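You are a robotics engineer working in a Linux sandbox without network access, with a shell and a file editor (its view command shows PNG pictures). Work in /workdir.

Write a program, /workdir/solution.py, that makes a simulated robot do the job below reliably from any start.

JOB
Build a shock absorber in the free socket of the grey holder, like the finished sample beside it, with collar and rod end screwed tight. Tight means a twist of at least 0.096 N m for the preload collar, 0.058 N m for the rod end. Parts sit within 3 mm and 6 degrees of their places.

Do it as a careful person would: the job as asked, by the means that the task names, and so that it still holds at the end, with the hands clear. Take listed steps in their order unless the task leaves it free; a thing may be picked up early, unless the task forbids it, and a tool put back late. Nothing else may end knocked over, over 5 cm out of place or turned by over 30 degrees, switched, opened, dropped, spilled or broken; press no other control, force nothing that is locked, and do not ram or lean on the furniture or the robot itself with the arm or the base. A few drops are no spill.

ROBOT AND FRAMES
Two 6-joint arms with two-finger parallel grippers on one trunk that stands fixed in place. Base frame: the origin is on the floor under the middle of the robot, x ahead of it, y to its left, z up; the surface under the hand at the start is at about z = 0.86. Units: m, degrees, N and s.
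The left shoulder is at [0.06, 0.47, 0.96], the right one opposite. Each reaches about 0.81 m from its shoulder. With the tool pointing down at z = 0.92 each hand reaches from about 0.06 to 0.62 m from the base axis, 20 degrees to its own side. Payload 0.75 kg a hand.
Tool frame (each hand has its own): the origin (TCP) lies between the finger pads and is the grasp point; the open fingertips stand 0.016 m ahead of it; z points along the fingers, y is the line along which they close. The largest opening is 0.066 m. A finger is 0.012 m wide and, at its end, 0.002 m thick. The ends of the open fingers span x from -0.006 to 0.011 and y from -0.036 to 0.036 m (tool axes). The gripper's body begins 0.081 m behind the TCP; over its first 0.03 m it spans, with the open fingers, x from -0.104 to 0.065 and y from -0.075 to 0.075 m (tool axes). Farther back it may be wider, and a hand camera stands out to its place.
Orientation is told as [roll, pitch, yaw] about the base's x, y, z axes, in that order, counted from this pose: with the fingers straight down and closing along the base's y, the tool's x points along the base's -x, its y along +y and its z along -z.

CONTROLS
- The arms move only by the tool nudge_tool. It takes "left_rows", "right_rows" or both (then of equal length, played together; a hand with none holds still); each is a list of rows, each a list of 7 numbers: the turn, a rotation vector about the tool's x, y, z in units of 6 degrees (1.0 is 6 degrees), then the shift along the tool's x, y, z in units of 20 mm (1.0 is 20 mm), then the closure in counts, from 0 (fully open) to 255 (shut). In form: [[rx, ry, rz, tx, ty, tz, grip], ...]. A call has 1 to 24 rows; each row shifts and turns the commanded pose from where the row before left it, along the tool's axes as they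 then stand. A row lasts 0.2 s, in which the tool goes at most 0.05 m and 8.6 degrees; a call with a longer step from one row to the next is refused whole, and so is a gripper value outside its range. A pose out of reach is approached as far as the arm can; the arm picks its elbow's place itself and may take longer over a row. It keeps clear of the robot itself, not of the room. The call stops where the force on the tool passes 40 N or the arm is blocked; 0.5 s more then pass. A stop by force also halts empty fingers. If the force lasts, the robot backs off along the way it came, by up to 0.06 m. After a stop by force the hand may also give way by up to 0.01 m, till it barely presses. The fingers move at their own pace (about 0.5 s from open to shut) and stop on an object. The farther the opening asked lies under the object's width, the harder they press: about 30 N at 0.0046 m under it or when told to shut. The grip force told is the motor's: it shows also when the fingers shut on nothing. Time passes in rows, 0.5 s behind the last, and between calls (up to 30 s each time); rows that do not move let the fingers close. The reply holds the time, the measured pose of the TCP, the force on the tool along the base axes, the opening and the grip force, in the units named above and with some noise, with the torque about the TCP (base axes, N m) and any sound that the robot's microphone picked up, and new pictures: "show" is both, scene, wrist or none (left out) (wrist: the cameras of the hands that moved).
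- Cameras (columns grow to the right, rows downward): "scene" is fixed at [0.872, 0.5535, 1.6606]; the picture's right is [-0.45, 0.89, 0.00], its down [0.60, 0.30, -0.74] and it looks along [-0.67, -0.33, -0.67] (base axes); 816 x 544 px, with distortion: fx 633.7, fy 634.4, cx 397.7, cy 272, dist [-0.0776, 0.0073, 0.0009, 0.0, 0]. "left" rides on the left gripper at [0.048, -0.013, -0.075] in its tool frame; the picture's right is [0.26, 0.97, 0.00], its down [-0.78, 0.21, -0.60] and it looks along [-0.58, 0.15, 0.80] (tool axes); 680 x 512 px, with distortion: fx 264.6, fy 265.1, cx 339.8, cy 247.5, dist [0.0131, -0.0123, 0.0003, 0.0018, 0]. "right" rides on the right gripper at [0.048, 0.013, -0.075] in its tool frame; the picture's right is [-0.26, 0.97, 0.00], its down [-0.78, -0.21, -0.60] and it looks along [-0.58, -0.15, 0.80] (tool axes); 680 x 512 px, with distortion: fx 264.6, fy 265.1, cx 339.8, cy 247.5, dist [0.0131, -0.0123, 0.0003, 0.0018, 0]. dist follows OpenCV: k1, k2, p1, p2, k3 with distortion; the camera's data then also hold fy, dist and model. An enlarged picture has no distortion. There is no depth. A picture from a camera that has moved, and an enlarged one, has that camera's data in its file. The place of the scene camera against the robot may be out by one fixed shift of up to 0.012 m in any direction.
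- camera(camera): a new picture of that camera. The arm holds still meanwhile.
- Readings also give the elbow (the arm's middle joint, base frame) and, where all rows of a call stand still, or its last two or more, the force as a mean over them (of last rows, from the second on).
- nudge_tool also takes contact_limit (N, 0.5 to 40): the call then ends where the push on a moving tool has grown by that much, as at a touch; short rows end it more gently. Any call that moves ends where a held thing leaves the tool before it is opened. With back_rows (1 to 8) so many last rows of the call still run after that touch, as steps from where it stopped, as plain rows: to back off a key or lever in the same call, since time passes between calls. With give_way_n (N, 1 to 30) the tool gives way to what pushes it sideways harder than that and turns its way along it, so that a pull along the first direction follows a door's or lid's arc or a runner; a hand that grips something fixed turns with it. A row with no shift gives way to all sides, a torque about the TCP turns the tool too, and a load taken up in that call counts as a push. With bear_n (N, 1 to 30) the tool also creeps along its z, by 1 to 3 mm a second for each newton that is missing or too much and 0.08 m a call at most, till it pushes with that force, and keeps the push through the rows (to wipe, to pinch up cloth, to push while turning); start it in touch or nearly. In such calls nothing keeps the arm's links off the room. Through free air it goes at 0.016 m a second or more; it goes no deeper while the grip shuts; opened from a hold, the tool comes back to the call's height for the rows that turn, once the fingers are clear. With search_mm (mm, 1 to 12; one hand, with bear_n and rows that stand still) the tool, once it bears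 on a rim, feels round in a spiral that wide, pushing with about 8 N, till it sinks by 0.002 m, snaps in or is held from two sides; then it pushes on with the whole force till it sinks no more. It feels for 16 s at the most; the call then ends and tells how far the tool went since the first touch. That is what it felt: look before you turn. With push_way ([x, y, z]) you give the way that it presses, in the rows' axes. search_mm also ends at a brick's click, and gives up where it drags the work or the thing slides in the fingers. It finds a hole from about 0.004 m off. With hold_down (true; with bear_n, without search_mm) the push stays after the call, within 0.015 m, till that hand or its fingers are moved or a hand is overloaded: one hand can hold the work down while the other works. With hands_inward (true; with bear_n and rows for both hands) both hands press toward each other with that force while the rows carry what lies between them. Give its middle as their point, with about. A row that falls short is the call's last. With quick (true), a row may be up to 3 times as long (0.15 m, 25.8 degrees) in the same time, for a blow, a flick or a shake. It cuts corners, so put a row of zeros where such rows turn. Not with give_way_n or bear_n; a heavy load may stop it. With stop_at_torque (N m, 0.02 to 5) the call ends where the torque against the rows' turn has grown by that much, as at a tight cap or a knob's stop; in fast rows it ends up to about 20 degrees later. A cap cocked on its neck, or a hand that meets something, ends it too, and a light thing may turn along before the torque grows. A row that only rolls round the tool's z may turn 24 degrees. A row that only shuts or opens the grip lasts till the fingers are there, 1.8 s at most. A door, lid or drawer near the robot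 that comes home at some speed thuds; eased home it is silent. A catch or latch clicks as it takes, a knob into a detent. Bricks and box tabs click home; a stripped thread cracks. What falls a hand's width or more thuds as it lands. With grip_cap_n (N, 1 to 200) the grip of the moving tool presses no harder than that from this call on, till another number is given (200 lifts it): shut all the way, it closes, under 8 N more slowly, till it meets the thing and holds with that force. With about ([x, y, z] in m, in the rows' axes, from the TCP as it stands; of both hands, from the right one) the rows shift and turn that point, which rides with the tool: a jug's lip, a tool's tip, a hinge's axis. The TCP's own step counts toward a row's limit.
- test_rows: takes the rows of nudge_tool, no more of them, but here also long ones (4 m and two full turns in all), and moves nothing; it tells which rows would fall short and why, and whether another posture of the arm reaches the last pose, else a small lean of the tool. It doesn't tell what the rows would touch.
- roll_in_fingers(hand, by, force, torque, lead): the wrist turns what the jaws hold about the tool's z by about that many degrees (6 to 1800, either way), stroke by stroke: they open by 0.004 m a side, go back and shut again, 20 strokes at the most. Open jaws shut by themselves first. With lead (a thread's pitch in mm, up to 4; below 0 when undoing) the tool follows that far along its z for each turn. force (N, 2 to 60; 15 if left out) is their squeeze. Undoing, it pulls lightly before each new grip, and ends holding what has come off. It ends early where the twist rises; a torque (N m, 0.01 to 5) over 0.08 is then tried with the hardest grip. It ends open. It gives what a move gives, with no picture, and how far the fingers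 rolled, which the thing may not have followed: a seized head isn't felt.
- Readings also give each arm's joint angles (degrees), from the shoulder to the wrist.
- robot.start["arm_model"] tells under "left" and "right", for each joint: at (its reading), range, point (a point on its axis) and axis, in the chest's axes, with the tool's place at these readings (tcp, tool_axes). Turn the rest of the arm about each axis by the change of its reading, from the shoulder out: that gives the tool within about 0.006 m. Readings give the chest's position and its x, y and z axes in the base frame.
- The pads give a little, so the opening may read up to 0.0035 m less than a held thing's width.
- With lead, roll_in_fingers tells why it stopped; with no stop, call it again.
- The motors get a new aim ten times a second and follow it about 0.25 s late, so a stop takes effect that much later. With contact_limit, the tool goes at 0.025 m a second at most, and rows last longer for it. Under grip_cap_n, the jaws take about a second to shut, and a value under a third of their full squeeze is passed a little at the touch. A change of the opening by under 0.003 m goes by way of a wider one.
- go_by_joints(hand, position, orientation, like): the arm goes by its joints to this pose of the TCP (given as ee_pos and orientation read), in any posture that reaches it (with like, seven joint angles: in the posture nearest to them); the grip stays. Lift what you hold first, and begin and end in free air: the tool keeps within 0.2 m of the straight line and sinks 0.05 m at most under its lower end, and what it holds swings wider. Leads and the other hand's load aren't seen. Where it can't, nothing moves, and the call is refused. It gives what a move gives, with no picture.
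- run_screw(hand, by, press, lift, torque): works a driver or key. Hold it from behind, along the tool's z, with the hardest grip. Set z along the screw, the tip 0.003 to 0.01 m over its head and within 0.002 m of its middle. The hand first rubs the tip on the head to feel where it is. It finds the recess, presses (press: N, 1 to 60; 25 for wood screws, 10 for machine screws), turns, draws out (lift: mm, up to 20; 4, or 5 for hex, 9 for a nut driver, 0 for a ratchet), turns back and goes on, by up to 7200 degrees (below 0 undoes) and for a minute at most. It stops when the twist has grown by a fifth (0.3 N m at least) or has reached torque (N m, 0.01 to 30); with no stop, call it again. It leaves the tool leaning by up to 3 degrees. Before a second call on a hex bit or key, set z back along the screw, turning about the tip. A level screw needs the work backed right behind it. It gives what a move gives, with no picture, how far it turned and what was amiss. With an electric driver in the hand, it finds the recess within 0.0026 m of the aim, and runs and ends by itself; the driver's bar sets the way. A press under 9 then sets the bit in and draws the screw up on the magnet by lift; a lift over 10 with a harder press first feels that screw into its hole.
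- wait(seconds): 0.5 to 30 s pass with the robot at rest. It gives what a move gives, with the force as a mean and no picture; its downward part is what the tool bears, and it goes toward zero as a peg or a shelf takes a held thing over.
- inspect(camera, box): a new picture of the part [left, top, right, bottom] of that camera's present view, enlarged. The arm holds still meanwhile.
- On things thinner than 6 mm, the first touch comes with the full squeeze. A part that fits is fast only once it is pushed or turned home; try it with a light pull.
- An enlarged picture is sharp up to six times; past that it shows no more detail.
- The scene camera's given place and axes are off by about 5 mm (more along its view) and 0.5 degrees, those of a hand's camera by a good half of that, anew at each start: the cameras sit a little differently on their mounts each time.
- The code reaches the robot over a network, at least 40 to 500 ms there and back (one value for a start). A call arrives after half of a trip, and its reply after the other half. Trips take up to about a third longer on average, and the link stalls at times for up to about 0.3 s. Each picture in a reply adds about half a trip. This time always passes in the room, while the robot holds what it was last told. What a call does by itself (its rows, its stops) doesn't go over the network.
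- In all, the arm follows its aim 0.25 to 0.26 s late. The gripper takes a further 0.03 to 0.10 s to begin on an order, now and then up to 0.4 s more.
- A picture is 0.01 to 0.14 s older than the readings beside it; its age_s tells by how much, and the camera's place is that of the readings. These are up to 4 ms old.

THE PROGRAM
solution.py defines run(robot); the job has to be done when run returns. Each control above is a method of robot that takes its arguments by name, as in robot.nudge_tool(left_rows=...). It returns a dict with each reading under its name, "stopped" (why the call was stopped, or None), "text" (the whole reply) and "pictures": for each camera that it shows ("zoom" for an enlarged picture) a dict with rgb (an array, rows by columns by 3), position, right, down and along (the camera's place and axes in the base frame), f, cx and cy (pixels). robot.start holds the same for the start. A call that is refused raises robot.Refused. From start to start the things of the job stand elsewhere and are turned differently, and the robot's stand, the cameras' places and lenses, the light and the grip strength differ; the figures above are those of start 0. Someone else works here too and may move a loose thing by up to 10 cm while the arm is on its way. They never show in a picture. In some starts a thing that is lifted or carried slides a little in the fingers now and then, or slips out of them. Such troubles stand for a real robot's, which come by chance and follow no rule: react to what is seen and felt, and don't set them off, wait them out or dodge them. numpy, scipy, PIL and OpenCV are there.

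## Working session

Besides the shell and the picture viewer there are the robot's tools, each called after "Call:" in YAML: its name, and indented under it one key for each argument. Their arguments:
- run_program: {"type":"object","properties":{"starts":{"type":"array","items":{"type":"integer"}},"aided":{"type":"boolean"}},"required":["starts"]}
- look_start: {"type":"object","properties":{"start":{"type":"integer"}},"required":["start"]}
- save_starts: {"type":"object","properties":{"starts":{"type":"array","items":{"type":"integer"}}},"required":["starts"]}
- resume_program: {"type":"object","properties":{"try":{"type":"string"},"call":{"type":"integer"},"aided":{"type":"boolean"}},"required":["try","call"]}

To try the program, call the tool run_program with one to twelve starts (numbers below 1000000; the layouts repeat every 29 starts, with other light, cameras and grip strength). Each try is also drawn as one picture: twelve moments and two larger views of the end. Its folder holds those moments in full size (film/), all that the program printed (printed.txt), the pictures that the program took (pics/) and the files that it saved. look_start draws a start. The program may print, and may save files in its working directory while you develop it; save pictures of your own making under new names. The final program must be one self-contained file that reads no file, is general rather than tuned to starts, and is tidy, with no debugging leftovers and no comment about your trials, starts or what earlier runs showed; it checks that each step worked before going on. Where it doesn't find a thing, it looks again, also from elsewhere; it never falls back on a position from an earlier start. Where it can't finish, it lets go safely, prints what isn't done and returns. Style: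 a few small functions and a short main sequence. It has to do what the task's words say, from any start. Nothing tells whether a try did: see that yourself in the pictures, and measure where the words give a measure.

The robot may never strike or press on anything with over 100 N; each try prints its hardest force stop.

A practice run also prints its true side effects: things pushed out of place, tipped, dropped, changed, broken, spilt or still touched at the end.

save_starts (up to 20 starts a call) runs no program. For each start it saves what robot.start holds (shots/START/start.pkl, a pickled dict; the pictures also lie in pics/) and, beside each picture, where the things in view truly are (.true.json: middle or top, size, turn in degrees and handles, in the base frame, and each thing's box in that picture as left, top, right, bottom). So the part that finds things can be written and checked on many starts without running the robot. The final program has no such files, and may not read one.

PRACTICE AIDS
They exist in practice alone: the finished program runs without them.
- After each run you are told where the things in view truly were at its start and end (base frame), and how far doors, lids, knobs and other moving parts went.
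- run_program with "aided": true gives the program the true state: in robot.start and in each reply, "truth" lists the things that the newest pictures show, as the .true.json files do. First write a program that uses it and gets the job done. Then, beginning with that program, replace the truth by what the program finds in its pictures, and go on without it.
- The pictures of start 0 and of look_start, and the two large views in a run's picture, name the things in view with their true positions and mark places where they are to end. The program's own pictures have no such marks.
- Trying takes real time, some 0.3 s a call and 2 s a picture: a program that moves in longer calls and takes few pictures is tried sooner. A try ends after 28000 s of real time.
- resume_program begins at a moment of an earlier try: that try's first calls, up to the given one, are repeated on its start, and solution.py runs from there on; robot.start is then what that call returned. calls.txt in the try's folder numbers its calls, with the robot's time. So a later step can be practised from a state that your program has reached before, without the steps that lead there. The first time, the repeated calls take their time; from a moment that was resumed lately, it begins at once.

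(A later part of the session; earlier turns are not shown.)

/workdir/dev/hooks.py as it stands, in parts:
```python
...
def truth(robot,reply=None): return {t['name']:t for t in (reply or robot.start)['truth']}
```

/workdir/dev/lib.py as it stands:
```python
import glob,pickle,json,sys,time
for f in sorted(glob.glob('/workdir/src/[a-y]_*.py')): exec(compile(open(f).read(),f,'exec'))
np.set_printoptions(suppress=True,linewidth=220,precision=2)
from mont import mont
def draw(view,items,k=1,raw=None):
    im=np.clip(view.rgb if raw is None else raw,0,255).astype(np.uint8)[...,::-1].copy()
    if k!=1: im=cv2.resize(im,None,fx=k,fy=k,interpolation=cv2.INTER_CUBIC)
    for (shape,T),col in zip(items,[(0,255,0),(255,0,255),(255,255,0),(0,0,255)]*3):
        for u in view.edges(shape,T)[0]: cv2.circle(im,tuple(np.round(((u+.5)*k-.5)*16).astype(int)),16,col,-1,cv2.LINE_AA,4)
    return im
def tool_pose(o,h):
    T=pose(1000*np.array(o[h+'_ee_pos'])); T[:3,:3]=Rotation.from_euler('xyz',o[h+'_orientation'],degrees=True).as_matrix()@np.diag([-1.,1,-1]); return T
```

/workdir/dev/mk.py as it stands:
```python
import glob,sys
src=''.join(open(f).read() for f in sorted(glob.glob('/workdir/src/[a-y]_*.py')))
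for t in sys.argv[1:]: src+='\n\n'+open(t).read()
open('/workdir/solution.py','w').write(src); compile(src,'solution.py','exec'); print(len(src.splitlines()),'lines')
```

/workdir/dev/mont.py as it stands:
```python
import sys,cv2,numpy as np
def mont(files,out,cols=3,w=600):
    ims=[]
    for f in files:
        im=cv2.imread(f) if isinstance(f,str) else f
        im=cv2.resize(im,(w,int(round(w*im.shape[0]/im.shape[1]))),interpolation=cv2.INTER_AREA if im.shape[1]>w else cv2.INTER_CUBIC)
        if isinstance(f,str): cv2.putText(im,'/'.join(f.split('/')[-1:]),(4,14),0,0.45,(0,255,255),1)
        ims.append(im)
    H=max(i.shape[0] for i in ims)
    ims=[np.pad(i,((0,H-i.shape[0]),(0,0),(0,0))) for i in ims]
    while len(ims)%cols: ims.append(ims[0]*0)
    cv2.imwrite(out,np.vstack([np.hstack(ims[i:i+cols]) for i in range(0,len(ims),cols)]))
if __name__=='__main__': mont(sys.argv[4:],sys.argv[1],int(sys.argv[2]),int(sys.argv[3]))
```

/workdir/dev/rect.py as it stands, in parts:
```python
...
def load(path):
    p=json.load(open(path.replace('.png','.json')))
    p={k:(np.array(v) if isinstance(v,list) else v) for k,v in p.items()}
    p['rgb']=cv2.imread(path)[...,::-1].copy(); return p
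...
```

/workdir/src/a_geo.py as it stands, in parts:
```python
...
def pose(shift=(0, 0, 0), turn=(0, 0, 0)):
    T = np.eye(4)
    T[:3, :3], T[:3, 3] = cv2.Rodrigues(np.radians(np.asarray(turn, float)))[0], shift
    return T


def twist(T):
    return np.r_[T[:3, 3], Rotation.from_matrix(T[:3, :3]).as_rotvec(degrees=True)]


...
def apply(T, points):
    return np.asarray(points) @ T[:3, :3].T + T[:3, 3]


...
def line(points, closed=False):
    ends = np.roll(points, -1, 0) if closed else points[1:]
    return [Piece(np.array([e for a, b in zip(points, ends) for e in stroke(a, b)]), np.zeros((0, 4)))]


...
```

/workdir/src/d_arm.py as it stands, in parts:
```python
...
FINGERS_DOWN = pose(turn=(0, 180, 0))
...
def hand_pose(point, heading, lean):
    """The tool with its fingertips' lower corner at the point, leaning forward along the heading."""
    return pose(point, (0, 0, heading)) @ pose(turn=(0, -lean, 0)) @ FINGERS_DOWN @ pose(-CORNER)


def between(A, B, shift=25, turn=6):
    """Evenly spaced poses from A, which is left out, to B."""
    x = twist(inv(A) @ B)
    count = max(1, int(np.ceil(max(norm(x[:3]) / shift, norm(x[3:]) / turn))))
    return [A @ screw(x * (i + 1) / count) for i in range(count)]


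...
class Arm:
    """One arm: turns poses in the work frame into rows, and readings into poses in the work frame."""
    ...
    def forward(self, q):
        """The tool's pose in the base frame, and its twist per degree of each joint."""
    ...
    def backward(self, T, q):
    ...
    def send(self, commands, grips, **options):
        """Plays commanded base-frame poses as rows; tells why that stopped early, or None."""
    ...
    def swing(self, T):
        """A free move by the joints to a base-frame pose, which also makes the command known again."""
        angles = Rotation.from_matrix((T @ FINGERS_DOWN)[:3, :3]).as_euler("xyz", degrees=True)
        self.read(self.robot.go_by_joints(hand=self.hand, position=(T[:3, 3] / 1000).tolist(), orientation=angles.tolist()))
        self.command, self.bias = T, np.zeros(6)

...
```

```bash
cd /workdir; ls runs/009_start3; cut -c1-200 runs/009_start3/printed.txt | head -50; python3 dev/mont.py view/m.png 4 480 runs/009_start23/fit0{01,02,03,06,07,08,09,10,11,12,14,16}_0.jpg
```

```text
calls.txt
film
film.png
fit001_0.jpg
fit002_0.jpg
fit003_0.jpg
fit004_0.jpg
fit005_0.jpg
fit006_0.jpg
fit007_0.jpg
fit008_0.jpg
fit009_0.jpg
fit010_0.jpg
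fit011_0.jpg
fit012_0.jpg
fit013_0.jpg
fit014_0.jpg
fit015_0.jpg
fit016_0.jpg
pics
printed.txt
solution.py
cwd /workdir/runs/009_start3 True
  fit001 shape8 score 0.68 off [-0.52  0.83 -0.12 -0.24 -0.02  0.18] sd [0.06 0.06 0.14 0.13 0.17 0.14]
mount True [ 0.52 -0.83  0.12  0.24  0.02 -0.18]
  fit002 shape23 score 0.79 off [ 9.11 -3.55  2.87 -0.18 -2.68  1.4 ] sd [0.1  0.06 0.12 0.04 0.05 0.04]
offsets [-0.33 -0.11 -0.02  2.28  1.29  0.01] stand [418.64 -31.52 857.17  -0.05  -0.13   1.27]
  fit003 shape23 score 0.75 off [-2.36 -0.62 -1.93 -0.07  0.95 -0.48] sd [0.17 0.17 0.16 0.04 0.06 0.04]
offsets [-0.34  0.01 -0.48  2.72  1.43 -2.05] stand [415.72 -36.65 858.15   0.04   0.04  -0.82]
  fit004 shape23 score 0.80 off [ 1.28 -0.51 -0.27 -0.05 -0.23 -0.1 ] sd [0.09 0.04 0.07 0.04 0.07 0.07]
offsets [-0.13 -0.02 -0.67  2.68  1.62 -2.14] stand [414.4  -37.93 859.46   0.01  -0.09  -1.09]
  fit005 shape23 score 0.77 off [ 0.52 -0.5  -0.4  -0.43  0.23 -0.  ] sd [0.15 0.07 0.14 0.12 0.13 0.12]
offsets [-0.05  0.01 -0.71  2.66  1.64 -1.91] stand [413.98 -38.23 859.37  -0.11  -0.03  -0.96]
  fit006 shape23 score 0.79 off [ 1.01 -0.44 -0.08  0.03 -0.17 -0.06] sd [0.1  0.05 0.08 0.04 0.05 0.05]
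offsets [-0.04  0.01 -0.59  2.7   1.5  -1.91] stand [413.99 -38.84 858.66  -0.12  -0.05  -1.03]
  fit007 BODY score 0.79 off [ 0.71  0.71  1.55 -0.18 -0.31  0.4 ] sd [0.25 0.21 0.07 0.17 0.2  1.72]
   settle [-1.23  0.86 -1.25] [0.11 0.2  0.12] bias [-0.01  0.19 -0.77  0.01  0.41 -0.16]
   settle [ 0.03  0.66 -0.66] [0.06 0.2  0.04] bias [ 0.05  0.17 -0.78 -0.3   0.35  0.2 ]
   settle [ 1.26 -1.6   0.44] [-0.12 -0.3   0.1 ] bias [ 0.01  0.04 -0.61  0.12  0.43 -0.17]
   settle [-0.26 -1.23 -0.45] [0.26 0.1  0.05] bias [ 0.02 -0.07 -0.47 -0.38  0.42  0.34]
   settle [2.32 0.81 0.42] [-0.67 -0.2  -0.06] bias [-0.   -0.13 -0.39  0.76  0.32 -0.77]
  fit008 BODY score 0.80 off [ 0.43  0.01 -0.48 -0.24 -0.4   0.4 ] sd [0.24 0.21 0.05 0.15 0.17 1.69]
t=31.6 closed corner [-45.03  87.54  55.97] F [2.3, -4.1, -0.1] M [-0.05, -0.03, -0.07] open 18.3 grip 15.9  left joints allow a turn about the tool's z of: [200.0, -150.0]
  fit009 BODY score 0.43 off [ 1.24  1.87  0.87  0.64 -0.75  2.06] sd [0.3  0.25 0.17 0.32 0.38 1.6 ]
t=34.0 lifted corner [-48.07  87.84 103.07] F [0.4, -1.4, -4.2] M [-0.12, -0.07, -0.02] open 18.3 grip 16.1  left joints allow a turn about the tool's z of: [190.0, -150.0]
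  fit010 BODY score 0.50 off [ 1.22 -1.58  0.04 -1.32 -0.61 -2.81] sd [0.32 0.26 0.08 0.22 0.25 2.07]
   settle [ 1.36 -1.21  3.39] [-0.06 -0.61 -0.34] bias [ 0.03  0.12 -0.66  0.01  0.63 -0.03]
   settle [ 0.02 -0.38  1.28] [-0.16 -0.11 -0.1 ] bias [-0.03  0.14 -0.56  0.21  0.54 -0.28]
   settle [-0.79 -0.67 -0.78] [0.1  0.18 0.22] bias [-0.07  0.05 -0.46  0.11  0.44 -0.1 ]
t=39.4 hover corner [ 2.57 -3.27 87.05] F [-2.6, 2.7, 0.5] M [-0.09, -0.09, -0.02] open 18.3 grip 15.6  left joints allow a turn about the tool's z of: [190.0, -150.0]
  fit011 HOLDER score 0.82 off [ 0.74  0.87 -0.29 -0.02  0.05  0.01] sd [0.1  0.1  0.15 0.11 0.11 0.07]
  fit012 BODY score 0.80 off [-0.63 -1.73 -0.83 -1.55  1.3  -0.47] sd [0.24 0.17 0.14 0.21 0.31 1.45]
   settle [ 0.35  0.92 -0.8 ] [-0.02  0.23 -0.04] bias [-0.01  0.02 -0.45  0.01  0.33 -0.01]
   settle [ 0.29 -0.43 -0.5 ] [ 0.09 -0.08  0.09] bias [ 0.01 -0.02 -0.45 -0.04  0.44  0.1 ]
   settle [-0.19  0.3  -1.  ] [0.03 0.13 0.03] bias [ 0.02 -0.04 -0.5  -0.1   0.45  0.16]
   settle [ 0.02  1.93 -0.92] [-0.26  0.43  0.05] bias [ 0.05 -0.03 -0.52 -0.03  0.17  0.15]
   settle [-0.5  -1.09  0.82] [ 0.32 -0.16 -0.37] bias [ 0.05 -0.01 -0.51 -0.27  0.28  0.13]
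t=45.6 down 22 corner [ 3.11 -3.34 81.29] F [0.6, -0.9, 1.8] M [0.13, 0.05, 0.05] open 18.3 grip 15.9  left joints allow a turn about the tool's z of: [190.0, -150.0]
[ 0.81 -1.36 24.56 -0.41 -0.41 -0.17]
t=47.0 down 18 corner [ 3.64 -2.51 75.17] F [-1.3, 2.2, 0.4] M [-0.06, 0.0, -0.04] open 18.3 grip 15.5  left joints allow a turn about the tool's z of: [190.0, -150.0]
[ 1.28 -0.03 18.46  0.1  -0.36 -0.1 ]
t=48.1 down 14 corner [ 2.85 -3.2  72.3 ] F [0.9, -1.1, 1.8] M [0.16, 0.08, 0.03] open 18.3 grip 15.7  left joints allow a turn about the tool's z of: [190.0, -150.0]
[ 0.1  -0.97 15.6  -0.15  0.03  0.03]
t=49.5 down 10 corner [ 2.72 -3.16 67.9 ] F [0.5, -1.6, 4.0] M [0.15, 0.13, 0.04] open 18.3 grip 15.6  left joints allow a turn about the tool's z of: [190.0, -150.0]
[ 0.05 -0.99 11.2  -0.21 -0.05 -0.02]
t=50.5 down 6 corner [ 2.75 -2.49 63.08] F [0.6, -0.9, 2.1] M [-0.06, 0.03, 0.01] open 18.3 grip 15.6  left joints allow a turn about the tool's z of: [200.0, -150.0]
[ 0.19 -0.08  6.38  0.04 -0.16  0.11]
t=51.8 down 3 corner [ 2.74 -2.3  59.71] F [0.5, -1.0, 2.5] M [0.11, 0.05, 0.04] open 18.3 grip 15.7  left joints allow a turn about the tool's z of: [190.0, -150.0]
[ 0.02  0.07  3.02 -0.01  0.01 -0.  ]
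t=52.9 down 0 corner [ 2.61 -2.07 57.21] F [-1.4, 0.6, 4.3] M [0.13, 0.15, 0.03] open 18.3 grip 15.5  left joints allow a turn about the tool's z of: [200.0, -150.0]
[-0.11  0.31  0.52 -0.    0.    0.02]
t=53.8 down -2 corner [ 3.09 -2.6  57.21] F [0.5, -0.6, 6.0] M [0.14, 0.16, 0.05] open 18.3 grip 15.9  left joints allow a turn about the tool's z of: [200.0, -150.0]
```

View /workdir/view/m.png

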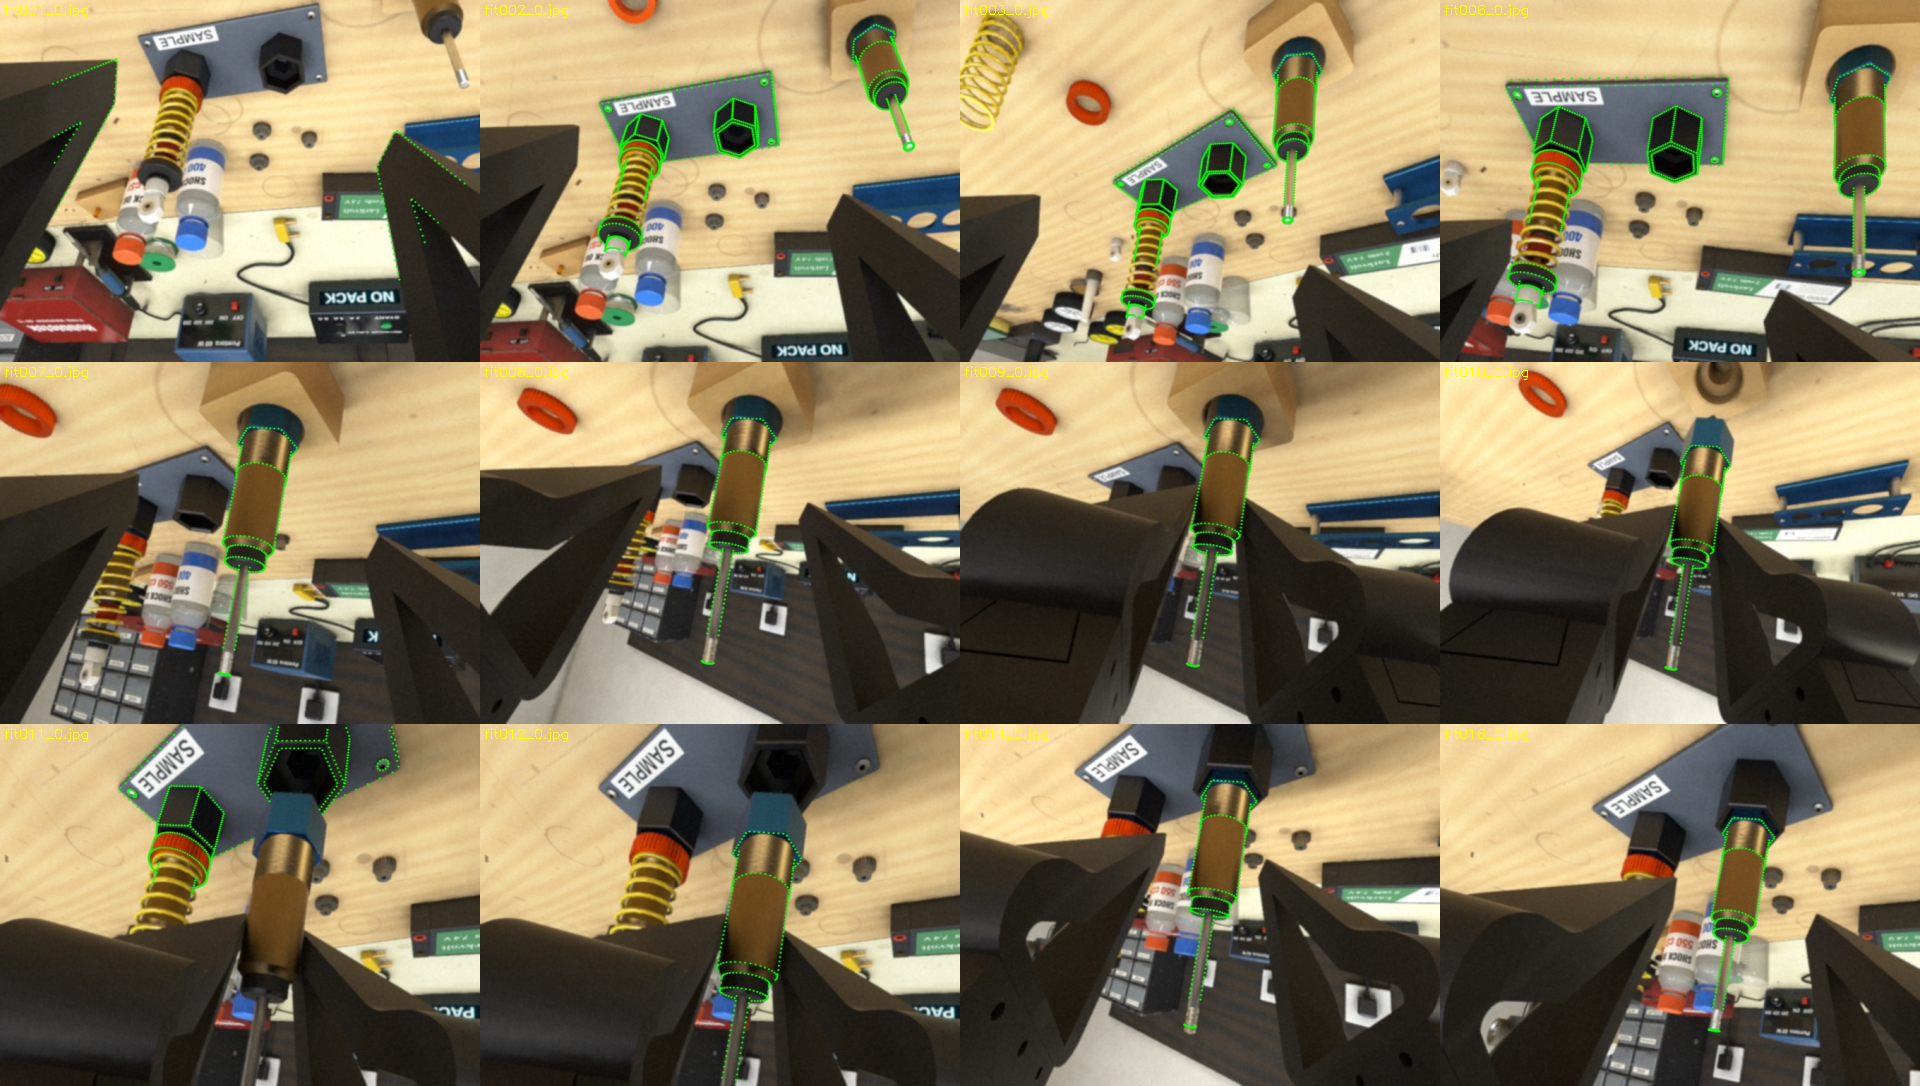

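```bash
cd /workdir; cat > dev/e2.py <<'EOF'
def run(robot):
    t=truth(robot); S=1000*np.array(t['finished shock absorber']['centre'])+[0,72,0]; S[2]=860; W=inv(pose(S))
    arms={h:Arm(robot,h,W) for h in ('left','right')}
    for a in arms.values(): a.swing(pose((250,a.side*420,1150))@FINGERS_DOWN)
    k=int(os.getcwd().split('start')[-1]); arm=arms['left' if k%2 else 'right']
    arm.swing(inv(W)@hand_pose((-20,0,170),-arm.side*30,40)); q0=arm.backward(arm.command,arm.q); log=[]
    amp=np.array([.5,1.4,.7,.8,.8,.8]); rng=np.random.default_rng(k)
    def go(d,tag,n=1):
        arm.send(between(arm.command,arm.forward(q0+d)[0])+[arm.forward(q0+d)[0]]*(n-1),[66]*30); log.append((tag,d.copy(),arm.q-q0))
    tri=np.r_[np.linspace(0,1,13),np.linspace(1,-1,25),np.linspace(-1,1,25)]
    if k<5:
        for s in tri: go(amp*s,'all')
        d=np.zeros(6)
        for i in range(100): d=np.clip(d+rng.normal(0,.4,6)*amp*(rng.random(6)<.6),-1.5*amp,1.5*amp); go(d,'rand')
    else:
        for j in (0,1,2,4) if k%2 else (3,5,1,2):
            for s in tri[6:50]: go(amp*s*np.eye(6)[j],f'j{j}')
    pickle.dump(log,open('log.pkl','wb'))
EOF
python3 dev/mk.py dev/hooks.py dev/e2.py
```

```text
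452 lines
```

Call:
run_program:
  starts: [3,4,23,10]
  aided: true

```text
start 3: the program ran to its end; ended at 149 s after 166 calls; force stops 0; side effects: none; picture: runs/010_start3/film.png
truly, at the start (base frame, m): shock body middle [0.375, 0.058, 0.925], turned -90.0 degrees; bump stop middle [0.282, 0.091, 0.866], turned 32.0 degrees; shock spring middle [0.341, -0.283, 0.892], turned 33.0 degrees; spring cup middle [0.313, -0.042, 0.867], turned -136.0 degrees; preload collar middle [0.334, -0.148, 0.865], turned 13.0 degrees; rod end middle [0.343, -0.199, 0.873], turned -94.0 degrees; finished shock absorber middle [0.425, -0.102, 0.936], turned -90.0 degrees; oil bottle cap middle [0.535, -0.182, 0.954], turned -112.0 degrees; oil bottle cap middle [0.518, -0.118, 0.954], turned -65.0 degrees; felt dauber middle [0.502, -0.303, 0.895], turned -90.0 degrees; shock oil bottle middle [0.535, -0.182, 0.909], turned -112.0 degrees; shock oil bottle middle [0.518, -0.118, 0.909], turned -65.0 degrees; tin of tyre dressing middle [0.52, -0.35, 0.864], turned -90.0 degrees; block of solder cups middle [0.568, -0.242, 0.872], turned -76.0 degrees; pinion gear middle [0.497, -0.061, 0.865], turned -40.0 degrees; pinion gear middle [0.513, -0.022, 0.865], turned -90.0 degrees
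truly, at the end (base frame, m): shock body middle [0.375, 0.058, 0.925], turned -90.0 degrees; bump stop middle [0.282, 0.091, 0.866], turned 32.0 degrees; shock spring middle [0.341, -0.283, 0.892], turned 33.0 degrees; spring cup middle [0.313, -0.042, 0.867], turned -136.0 degrees; preload collar middle [0.334, -0.148, 0.865], turned 13.0 degrees; rod end middle [0.343, -0.199, 0.873], turned -94.0 degrees; finished shock absorber middle [0.425, -0.102, 0.936], turned -90.0 degrees; oil bottle cap middle [0.518, -0.118, 0.954], turned -65.0 degrees; pinion gear middle [0.497, -0.061, 0.865], turned -40.0 degrees; shock oil bottle middle [0.518, -0.118, 0.909], turned -65.0 degrees; pinion gear middle [0.513, -0.022, 0.865], turned -90.0 degrees; oil bottle cap middle [0.535, -0.182, 0.954], turned -112.0 degrees; pinion gear middle [0.536, -0.072, 0.865], turned 10.0 degrees; shock stand middle [0.53, 0.11, 0.877], turned -90.0 degrees; shock oil bottle middle [0.535, -0.182, 0.909], turned -112.0 degrees; spare battery middle [0.595, 0.05, 0.872], turned -97.0 degrees
truly, parts that move: left rear wheel turns from 0 (shut) to 360 (open) degrees: -0 at the start, -0 to -0 on the way, -0 at the end; right rear wheel turns from 0 (shut) to 360 (open) degrees: -0 at the start, -0 to -0 on the way, -0 at the end; spur gear turns from 0 (shut) to 360 (open) degrees: -0 at the start, -0 to -0 on the way, -0 at the end; motor spindle turns from 0 (shut) to 360 (open) degrees: 0.1 at the start, 0.1 to 0.1 on the way, 0.1 at the end; run-in motor switch slides from 0 (shut) to 8 (open) mm: 0 at the start, 0 to 0 on the way, 0 at the end; speed dial turns from 0 (shut) to 180 (open) degrees: 0 at the start, 0 to 0 on the way, 0 at the end

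start 4: the program ran to its end; ended at 139 s after 166 calls; force stops 0; side effects: none; picture: runs/010_start4/film.png
truly, at the start (base frame, m): shock body middle [0.425, 0.108, 0.925], turned -90.0 degrees; bump stop middle [0.362, 0.131, 0.866], turned 22.0 degrees; shock spring middle [0.391, -0.009, 0.892], turned -102.0 degrees; spring cup middle [0.424, -0.233, 0.867], turned -93.0 degrees; preload collar middle [0.433, -0.126, 0.865], turned 115.0 degrees; rod end middle [0.466, -0.248, 0.873], turned -176.0 degrees; finished shock absorber middle [0.475, -0.052, 0.936], turned -90.0 degrees; oil bottle cap middle [0.568, -0.068, 0.954], turned -65.0 degrees; pinion gear middle [0.547, -0.011, 0.865], turned -40.0 degrees; pinion gear middle [0.563, 0.028, 0.865], turned -90.0 degrees; shock stand middle [0.58, 0.16, 0.877], turned -90.0 degrees; shock oil bottle middle [0.568, -0.068, 0.909], turned -65.0 degrees; shock absorber middle [0.568, 0.263, 0.867], turned 0.0 degrees; pinion gear middle [0.586, -0.022, 0.865], turned 10.0 degrees; oil bottle cap middle [0.585, -0.132, 0.954], turned -112.0 degrees; spare battery middle [0.645, 0.1, 0.872], turned -97.0 degrees
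truly, at the end (base frame, m): shock body middle [0.425, 0.108, 0.925], turned -90.0 degrees; bump stop middle [0.362, 0.131, 0.866], turned 22.0 degrees; shock spring middle [0.391, -0.009, 0.892], turned -102.0 degrees; spring cup middle [0.424, -0.233, 0.867], turned -93.0 degrees; preload collar middle [0.433, -0.126, 0.865], turned 115.0 degrees; rod end middle [0.466, -0.248, 0.873], turned -176.0 degrees; finished shock absorber middle [0.475, -0.052, 0.936], turned -90.0 degrees; oil bottle cap middle [0.568, -0.068, 0.954], turned -65.0 degrees; shock oil bottle middle [0.568, -0.068, 0.909], turned -65.0 degrees; pinion gear middle [0.547, -0.011, 0.865], turned -40.0 degrees; pinion gear middle [0.563, 0.028, 0.865], turned -90.0 degrees; oil bottle cap middle [0.585, -0.132, 0.954], turned -112.0 degrees; pinion gear middle [0.586, -0.022, 0.865], turned 10.0 degrees; shock oil bottle middle [0.585, -0.132, 0.909], turned -112.0 degrees; body clip middle [0.358, 0.554, 0.964], turned -43.0 degrees; shock stand middle [0.58, 0.16, 0.877], turned -90.0 degrees
truly, parts that move: left rear wheel turns from 0 (shut) to 360 (open) degrees: -0 at the start, -0 to -0 on the way, -0 at the end; right rear wheel turns from 0 (shut) to 360 (open) degrees: -0 at the start, -0 to -0 on the way, -0 at the end

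start 23: the program ran to its end; ended at 181 s after 179 calls; force stops 0; side effects: none; picture: runs/010_start23/film.png
truly, at the start (base frame, m): shock body middle [0.375, 0.058, 0.925], turned -90.0 degrees; bump stop middle [0.372, 0.135, 0.866], turned -36.0 degrees; shock spring middle [0.269, -0.084, 0.892], turned -139.0 degrees; spring cup middle [0.292, 0.019, 0.867], turned -146.0 degrees; preload collar middle [0.33, -0.078, 0.865], turned -112.0 degrees; rod end middle [0.464, -0.208, 0.873], turned 78.0 degrees; finished shock absorber middle [0.425, -0.102, 0.936], turned -90.0 degrees; oil bottle cap middle [0.518, -0.118, 0.954], turned -65.0 degrees; oil bottle cap middle [0.535, -0.182, 0.954], turned -112.0 degrees; shock oil bottle middle [0.518, -0.118, 0.909], turned -65.0 degrees; shock oil bottle middle [0.535, -0.182, 0.909], turned -112.0 degrees; pinion gear middle [0.497, -0.061, 0.865], turned -40.0 degrees; felt dauber middle [0.502, -0.303, 0.895], turned -90.0 degrees; pinion gear middle [0.536, -0.072, 0.865], turned 10.0 degrees; pinion gear middle [0.513, -0.022, 0.865], turned -90.0 degrees; shock stand middle [0.53, 0.11, 0.877], turned -90.0 degrees
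truly, at the end (base frame, m): shock body middle [0.375, 0.058, 0.925], turned -90.0 degrees; bump stop middle [0.372, 0.135, 0.866], turned -36.0 degrees; shock spring middle [0.269, -0.084, 0.892], turned -139.0 degrees; spring cup middle [0.292, 0.019, 0.867], turned -146.0 degrees; preload collar middle [0.33, -0.078, 0.865], turned -112.0 degrees; rod end middle [0.464, -0.208, 0.873], turned 78.0 degrees; finished shock absorber middle [0.425, -0.102, 0.936], turned -90.0 degrees; oil bottle cap middle [0.518, -0.118, 0.954], turned -65.0 degrees; shock oil bottle middle [0.518, -0.118, 0.909], turned -65.0 degrees; pinion gear middle [0.497, -0.061, 0.865], turned -40.0 degrees; pinion gear middle [0.513, -0.022, 0.865], turned -90.0 degrees; oil bottle cap middle [0.535, -0.182, 0.954], turned -112.0 degrees; pinion gear middle [0.536, -0.072, 0.865], turned 10.0 degrees; shock oil bottle middle [0.535, -0.182, 0.909], turned -112.0 degrees; shock stand middle [0.53, 0.11, 0.877], turned -90.0 degrees; spare battery middle [0.595, 0.05, 0.872], turned -97.0 degrees
truly, parts that move: left rear wheel turns from 0 (shut) to 360 (open) degrees: -0 at the start, -0 to -0 on the way, -0 at the end; right rear wheel turns from 0 (shut) to 360 (open) degrees: -0 at the start, -0 to -0 on the way, -0 at the end; run-in motor switch slides from 0 (shut) to 8 (open) mm: 0 at the start, 0 to 0 on the way, 0 at the end

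start 10: the program ran to its end; ended at 161 s after 179 calls; force stops 0; side effects: none; picture: runs/010_start10/film.png
truly, at the start (base frame, m): shock body middle [0.425, 0.008, 0.925], turned -90.0 degrees; bump stop middle [0.398, -0.043, 0.866], turned 148.0 degrees; shock spring middle [0.484, -0.325, 0.892], turned -117.0 degrees; spring cup middle [0.366, 0.104, 0.867], turned 155.0 degrees; preload collar middle [0.382, -0.106, 0.865], turned 26.0 degrees; rod end middle [0.474, -0.252, 0.873], turned 45.0 degrees; finished shock absorber middle [0.475, -0.152, 0.936], turned -90.0 degrees; oil bottle cap middle [0.568, -0.168, 0.954], turned -65.0 degrees; oil bottle cap middle [0.585, -0.232, 0.954], turned -112.0 degrees; shock stand middle [0.58, 0.06, 0.877], turned -90.0 degrees; pinion gear middle [0.563, -0.072, 0.865], turned -90.0 degrees; pinion gear middle [0.547, -0.111, 0.865], turned -40.0 degrees; shock oil bottle middle [0.568, -0.168, 0.909], turned -65.0 degrees; shock absorber middle [0.568, 0.163, 0.867], turned 0.0 degrees; shock oil bottle middle [0.585, -0.232, 0.909], turned -112.0 degrees; felt dauber middle [0.552, -0.353, 0.895], turned -90.0 degrees
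truly, at the end (base frame, m): shock body middle [0.425, 0.008, 0.925], turned -90.0 degrees; bump stop middle [0.398, -0.043, 0.866], turned 148.0 degrees; shock spring middle [0.484, -0.325, 0.892], turned -117.0 degrees; spring cup middle [0.366, 0.104, 0.867], turned 155.0 degrees; preload collar middle [0.382, -0.106, 0.865], turned 26.0 degrees; rod end middle [0.474, -0.252, 0.873], turned 45.0 degrees; finished shock absorber middle [0.475, -0.152, 0.936], turned -90.0 degrees; oil bottle cap middle [0.568, -0.168, 0.954], turned -65.0 degrees; shock oil bottle middle [0.568, -0.168, 0.909], turned -65.0 degrees; pinion gear middle [0.547, -0.111, 0.865], turned -40.0 degrees; pinion gear middle [0.563, -0.072, 0.865], turned -90.0 degrees; oil bottle cap middle [0.585, -0.232, 0.954], turned -112.0 degrees; body clip middle [0.358, 0.454, 0.964], turned -43.0 degrees; pinion gear middle [0.586, -0.122, 0.865], turned 10.0 degrees; body clip middle [0.355, 0.45, 0.947], turned -43.0 degrees; shock oil bottle middle [0.585, -0.232, 0.909], turned -112.0 degrees
truly, parts that move: left rear wheel turns from 0 (shut) to 360 (open) degrees: -0 at the start, -0 to -0 on the way, -0 at the end
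```

```bash
cd /workdir; python3 -c "import matplotlib; print(matplotlib.__version__)"; cat > dev/plot.py <<'EOF'
import cv2,numpy as np
def panel(series,title='',w=310,h=250,lim=None):
    im=np.full((h,w,3),255,np.uint8); A=np.vstack([np.c_[x,y] for x,y in series]); lo,hi=(A.min(0),A.max(0)) if lim is None else map(np.array,lim)
    hi=np.maximum(hi,lo+1e-6)
    f=lambda P:np.round((P-lo)/(hi-lo)*[w-20,-(h-40)]+[10,h-15]).astype(int)
    z=f(np.zeros(2)); cv2.line(im,(z[0],0),(z[0],h),(200,200,200)); cv2.line(im,(0,z[1]),(w,z[1]),(200,200,200))
    for (x,y),c in zip(series,[(200,0,0),(0,0,220),(0,150,0),(0,140,220),(150,0,150),(0,0,0)]*5):
        P=f(np.c_[x,y]); cv2.polylines(im,[P.reshape(-1,1,2).astype(np.int32)],False,c,1,cv2.LINE_AA)
        for p in P: cv2.circle(im,tuple(int(v) for v in p),2,c,-1)
    cv2.putText(im,f'{title} x[{lo[0]:.2f},{hi[0]:.2f}] y[{lo[1]:.2f},{hi[1]:.2f}]',(2,12),0,.36,(0,0,0)); cv2.rectangle(im,(0,0),(w-1,h-1),(0,0,0)); return im
def grid(ims,cols,out='view/p.png'):
    while len(ims)%cols: ims.append(ims[0]*0+255)
    cv2.imwrite(out,np.vstack([np.hstack(ims[i:i+cols]) for i in range(0,len(ims),cols)]))
EOF
cat > dev/u3.py <<'EOF'
from plot import *; import pickle
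ims=[]
for st in (3,4):
    L=pickle.load(open(f'runs/010_start{st}/log.pkl','rb'))
    for tag in ('all','rand'):
        D=np.array([l[1] for l in L if l[0]==tag]);Q=np.array([l[2] for l in L if l[0]==tag])
        ims+=[panel([(D[:,j],Q[:,j])],f'{st} {tag} {j}',h=220) for j in range(6)]
for j in range(6):
    S=[]
    for st in (23,10):
        L=[l for l in pickle.load(open(f'runs/010_start{st}/log.pkl','rb')) if l[0]==f'j{j}']
        if L: S.append(([l[1][j] for l in L],[l[2][j] for l in L]))
    ims.append(panel(S,f'single {j}',h=220))
grid(ims,6)
EOF
python3 dev/u3.py
```

```text
Traceback (most recent call last):
  File "<string>", line 1, in <module>
    import matplotlib; print(matplotlib.__version__)
    ^^^^^^^^^^^^^^^^^
ModuleNotFoundError: No module named 'matplotlib'
```

View /workdir/view/p.png

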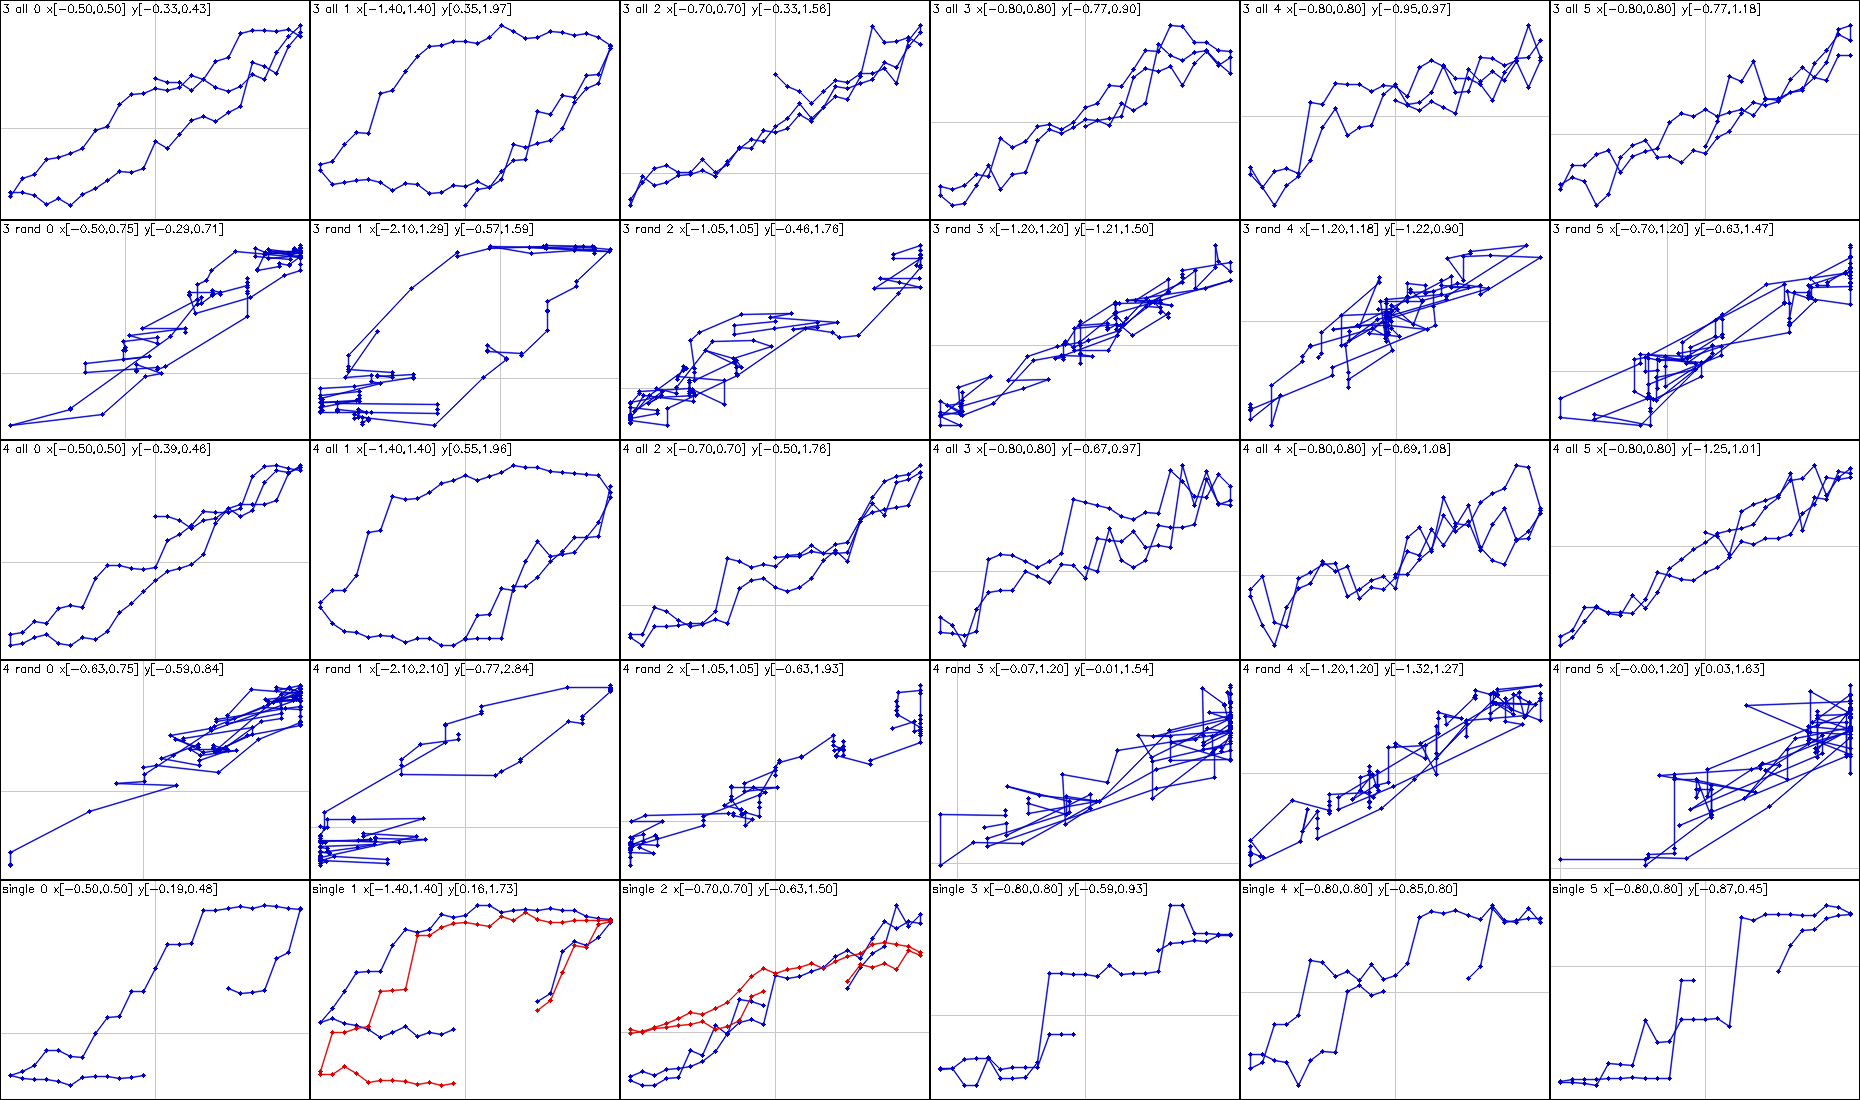

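```bash
cd /workdir; cat > dev/u3.py <<'EOF'
from plot import *; import pickle
ims=[]
for st,js in ((23,(0,1,2,4)),(10,(3,5,1,2))):
    LL=pickle.load(open(f'runs/010_start{st}/log.pkl','rb'))
    for j in js:
        L=[l for l in LL if l[0]==f'j{j}']; D=np.array([l[1] for l in L]);Q=np.array([l[2] for l in L]); t=np.arange(len(L))
        ims.append(panel([(t,Q[:,k]) for k in range(6)]+[(t,D[:,j])],f'{st} single {j}',w=620,h=330))
grid(ims,3)
EOF
python3 dev/u3.py; sed -n 20,24p runs/010_start10/calls.txt | cut -c1-300
```

```text
20 20.5 s nudge_tool
21 21.3 s nudge_tool
22 22.2 s nudge_tool
23 23.1 s nudge_tool
24 23.9 s nudge_tool
```

View /workdir/view/p.png

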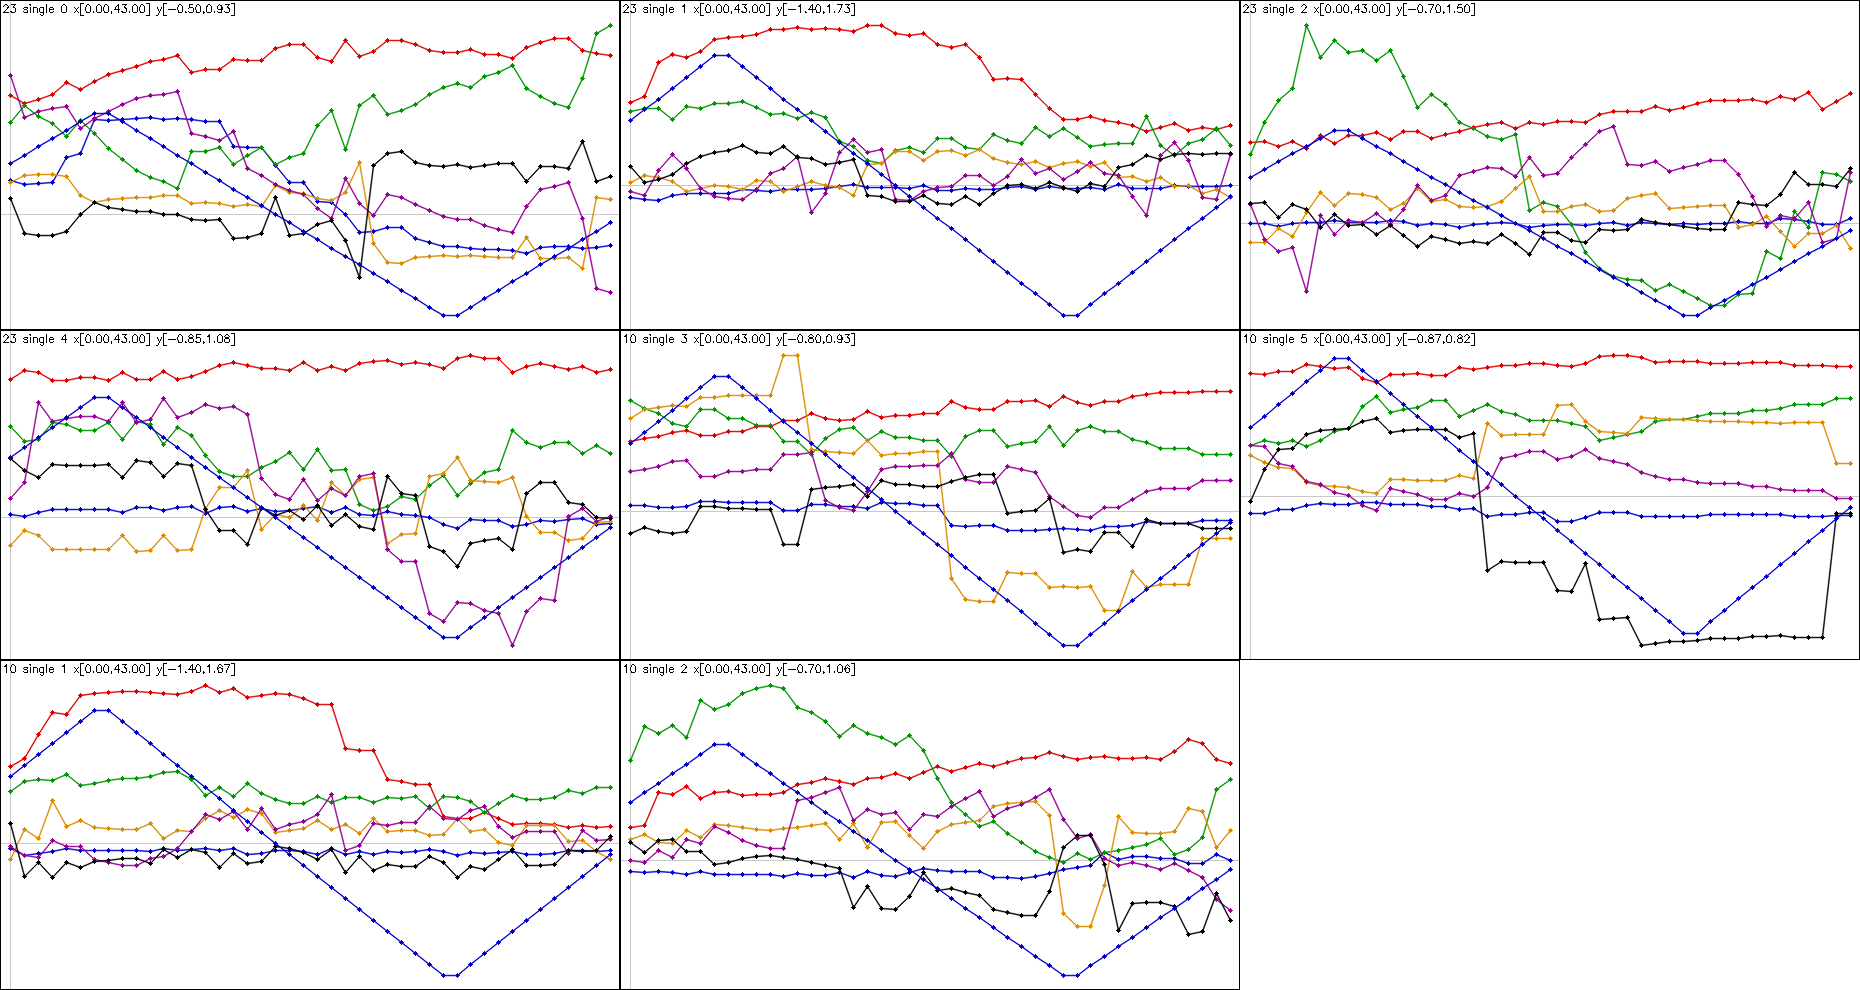

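```bash
cd /workdir; cat > dev/u3.py <<'EOF'
from lib import *; from plot import *
class R: pass
ims=[]
for st,js in ((23,(0,1,2,4)),(10,(3,5,1,2))):
    r=R(); r.start=pickle.load(open(f'shots/{st}/start.pkl','rb')); S=np.array([425,-30,860] if st==23 else [475,-80,860])
    a=Arm(r,'left' if st%2 else 'right',np.eye(4)); q0=a.backward(pose(S)@hand_pose((-20,0,170),-a.side*30,40),a.q); print(q0)
    LL=pickle.load(open(f'runs/010_start{st}/log.pkl','rb'))
    for j in js:
        L=[l for l in LL if l[0]==f'j{j}']; t=np.arange(len(L)); T0=a.forward(q0)[0]; F=inv(pose(T0[:3,3],(0,0,np.degrees(np.arctan2(T0[1,3]-a.side*470,T0[0,3]-60)))))
        f=lambda q:np.r_[apply(F,a.forward(q0+q)[0][:3,3]),F[:3,:3]@twist(a.forward(q0+q)[0]@inv(T0))[3:]]
        C=np.array([f(l[1]) for l in L]);Q=np.array([f(l[2]) for l in L]); Q[:,2]-=Q[:,2].mean()
        ims.append(panel([(t,Q[:,k]) for k in range(3)]+[(t,C[:,k]) for k in range(3)],f'{st} pos {j}',w=465,h=260))
        ims.append(panel([(t,Q[:,k]) for k in range(3,6)]+[(t,C[:,k]) for k in range(3,6)],f'{st} rot {j}',w=465,h=260))
grid(ims,4)
EOF
python3 dev/u3.py
```

```text
[ 61.96  27.71  61.63 -23.74  57.58  38.78]
[ 49.05  14.24  82.4  -16.86  46.25  26.62]
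```

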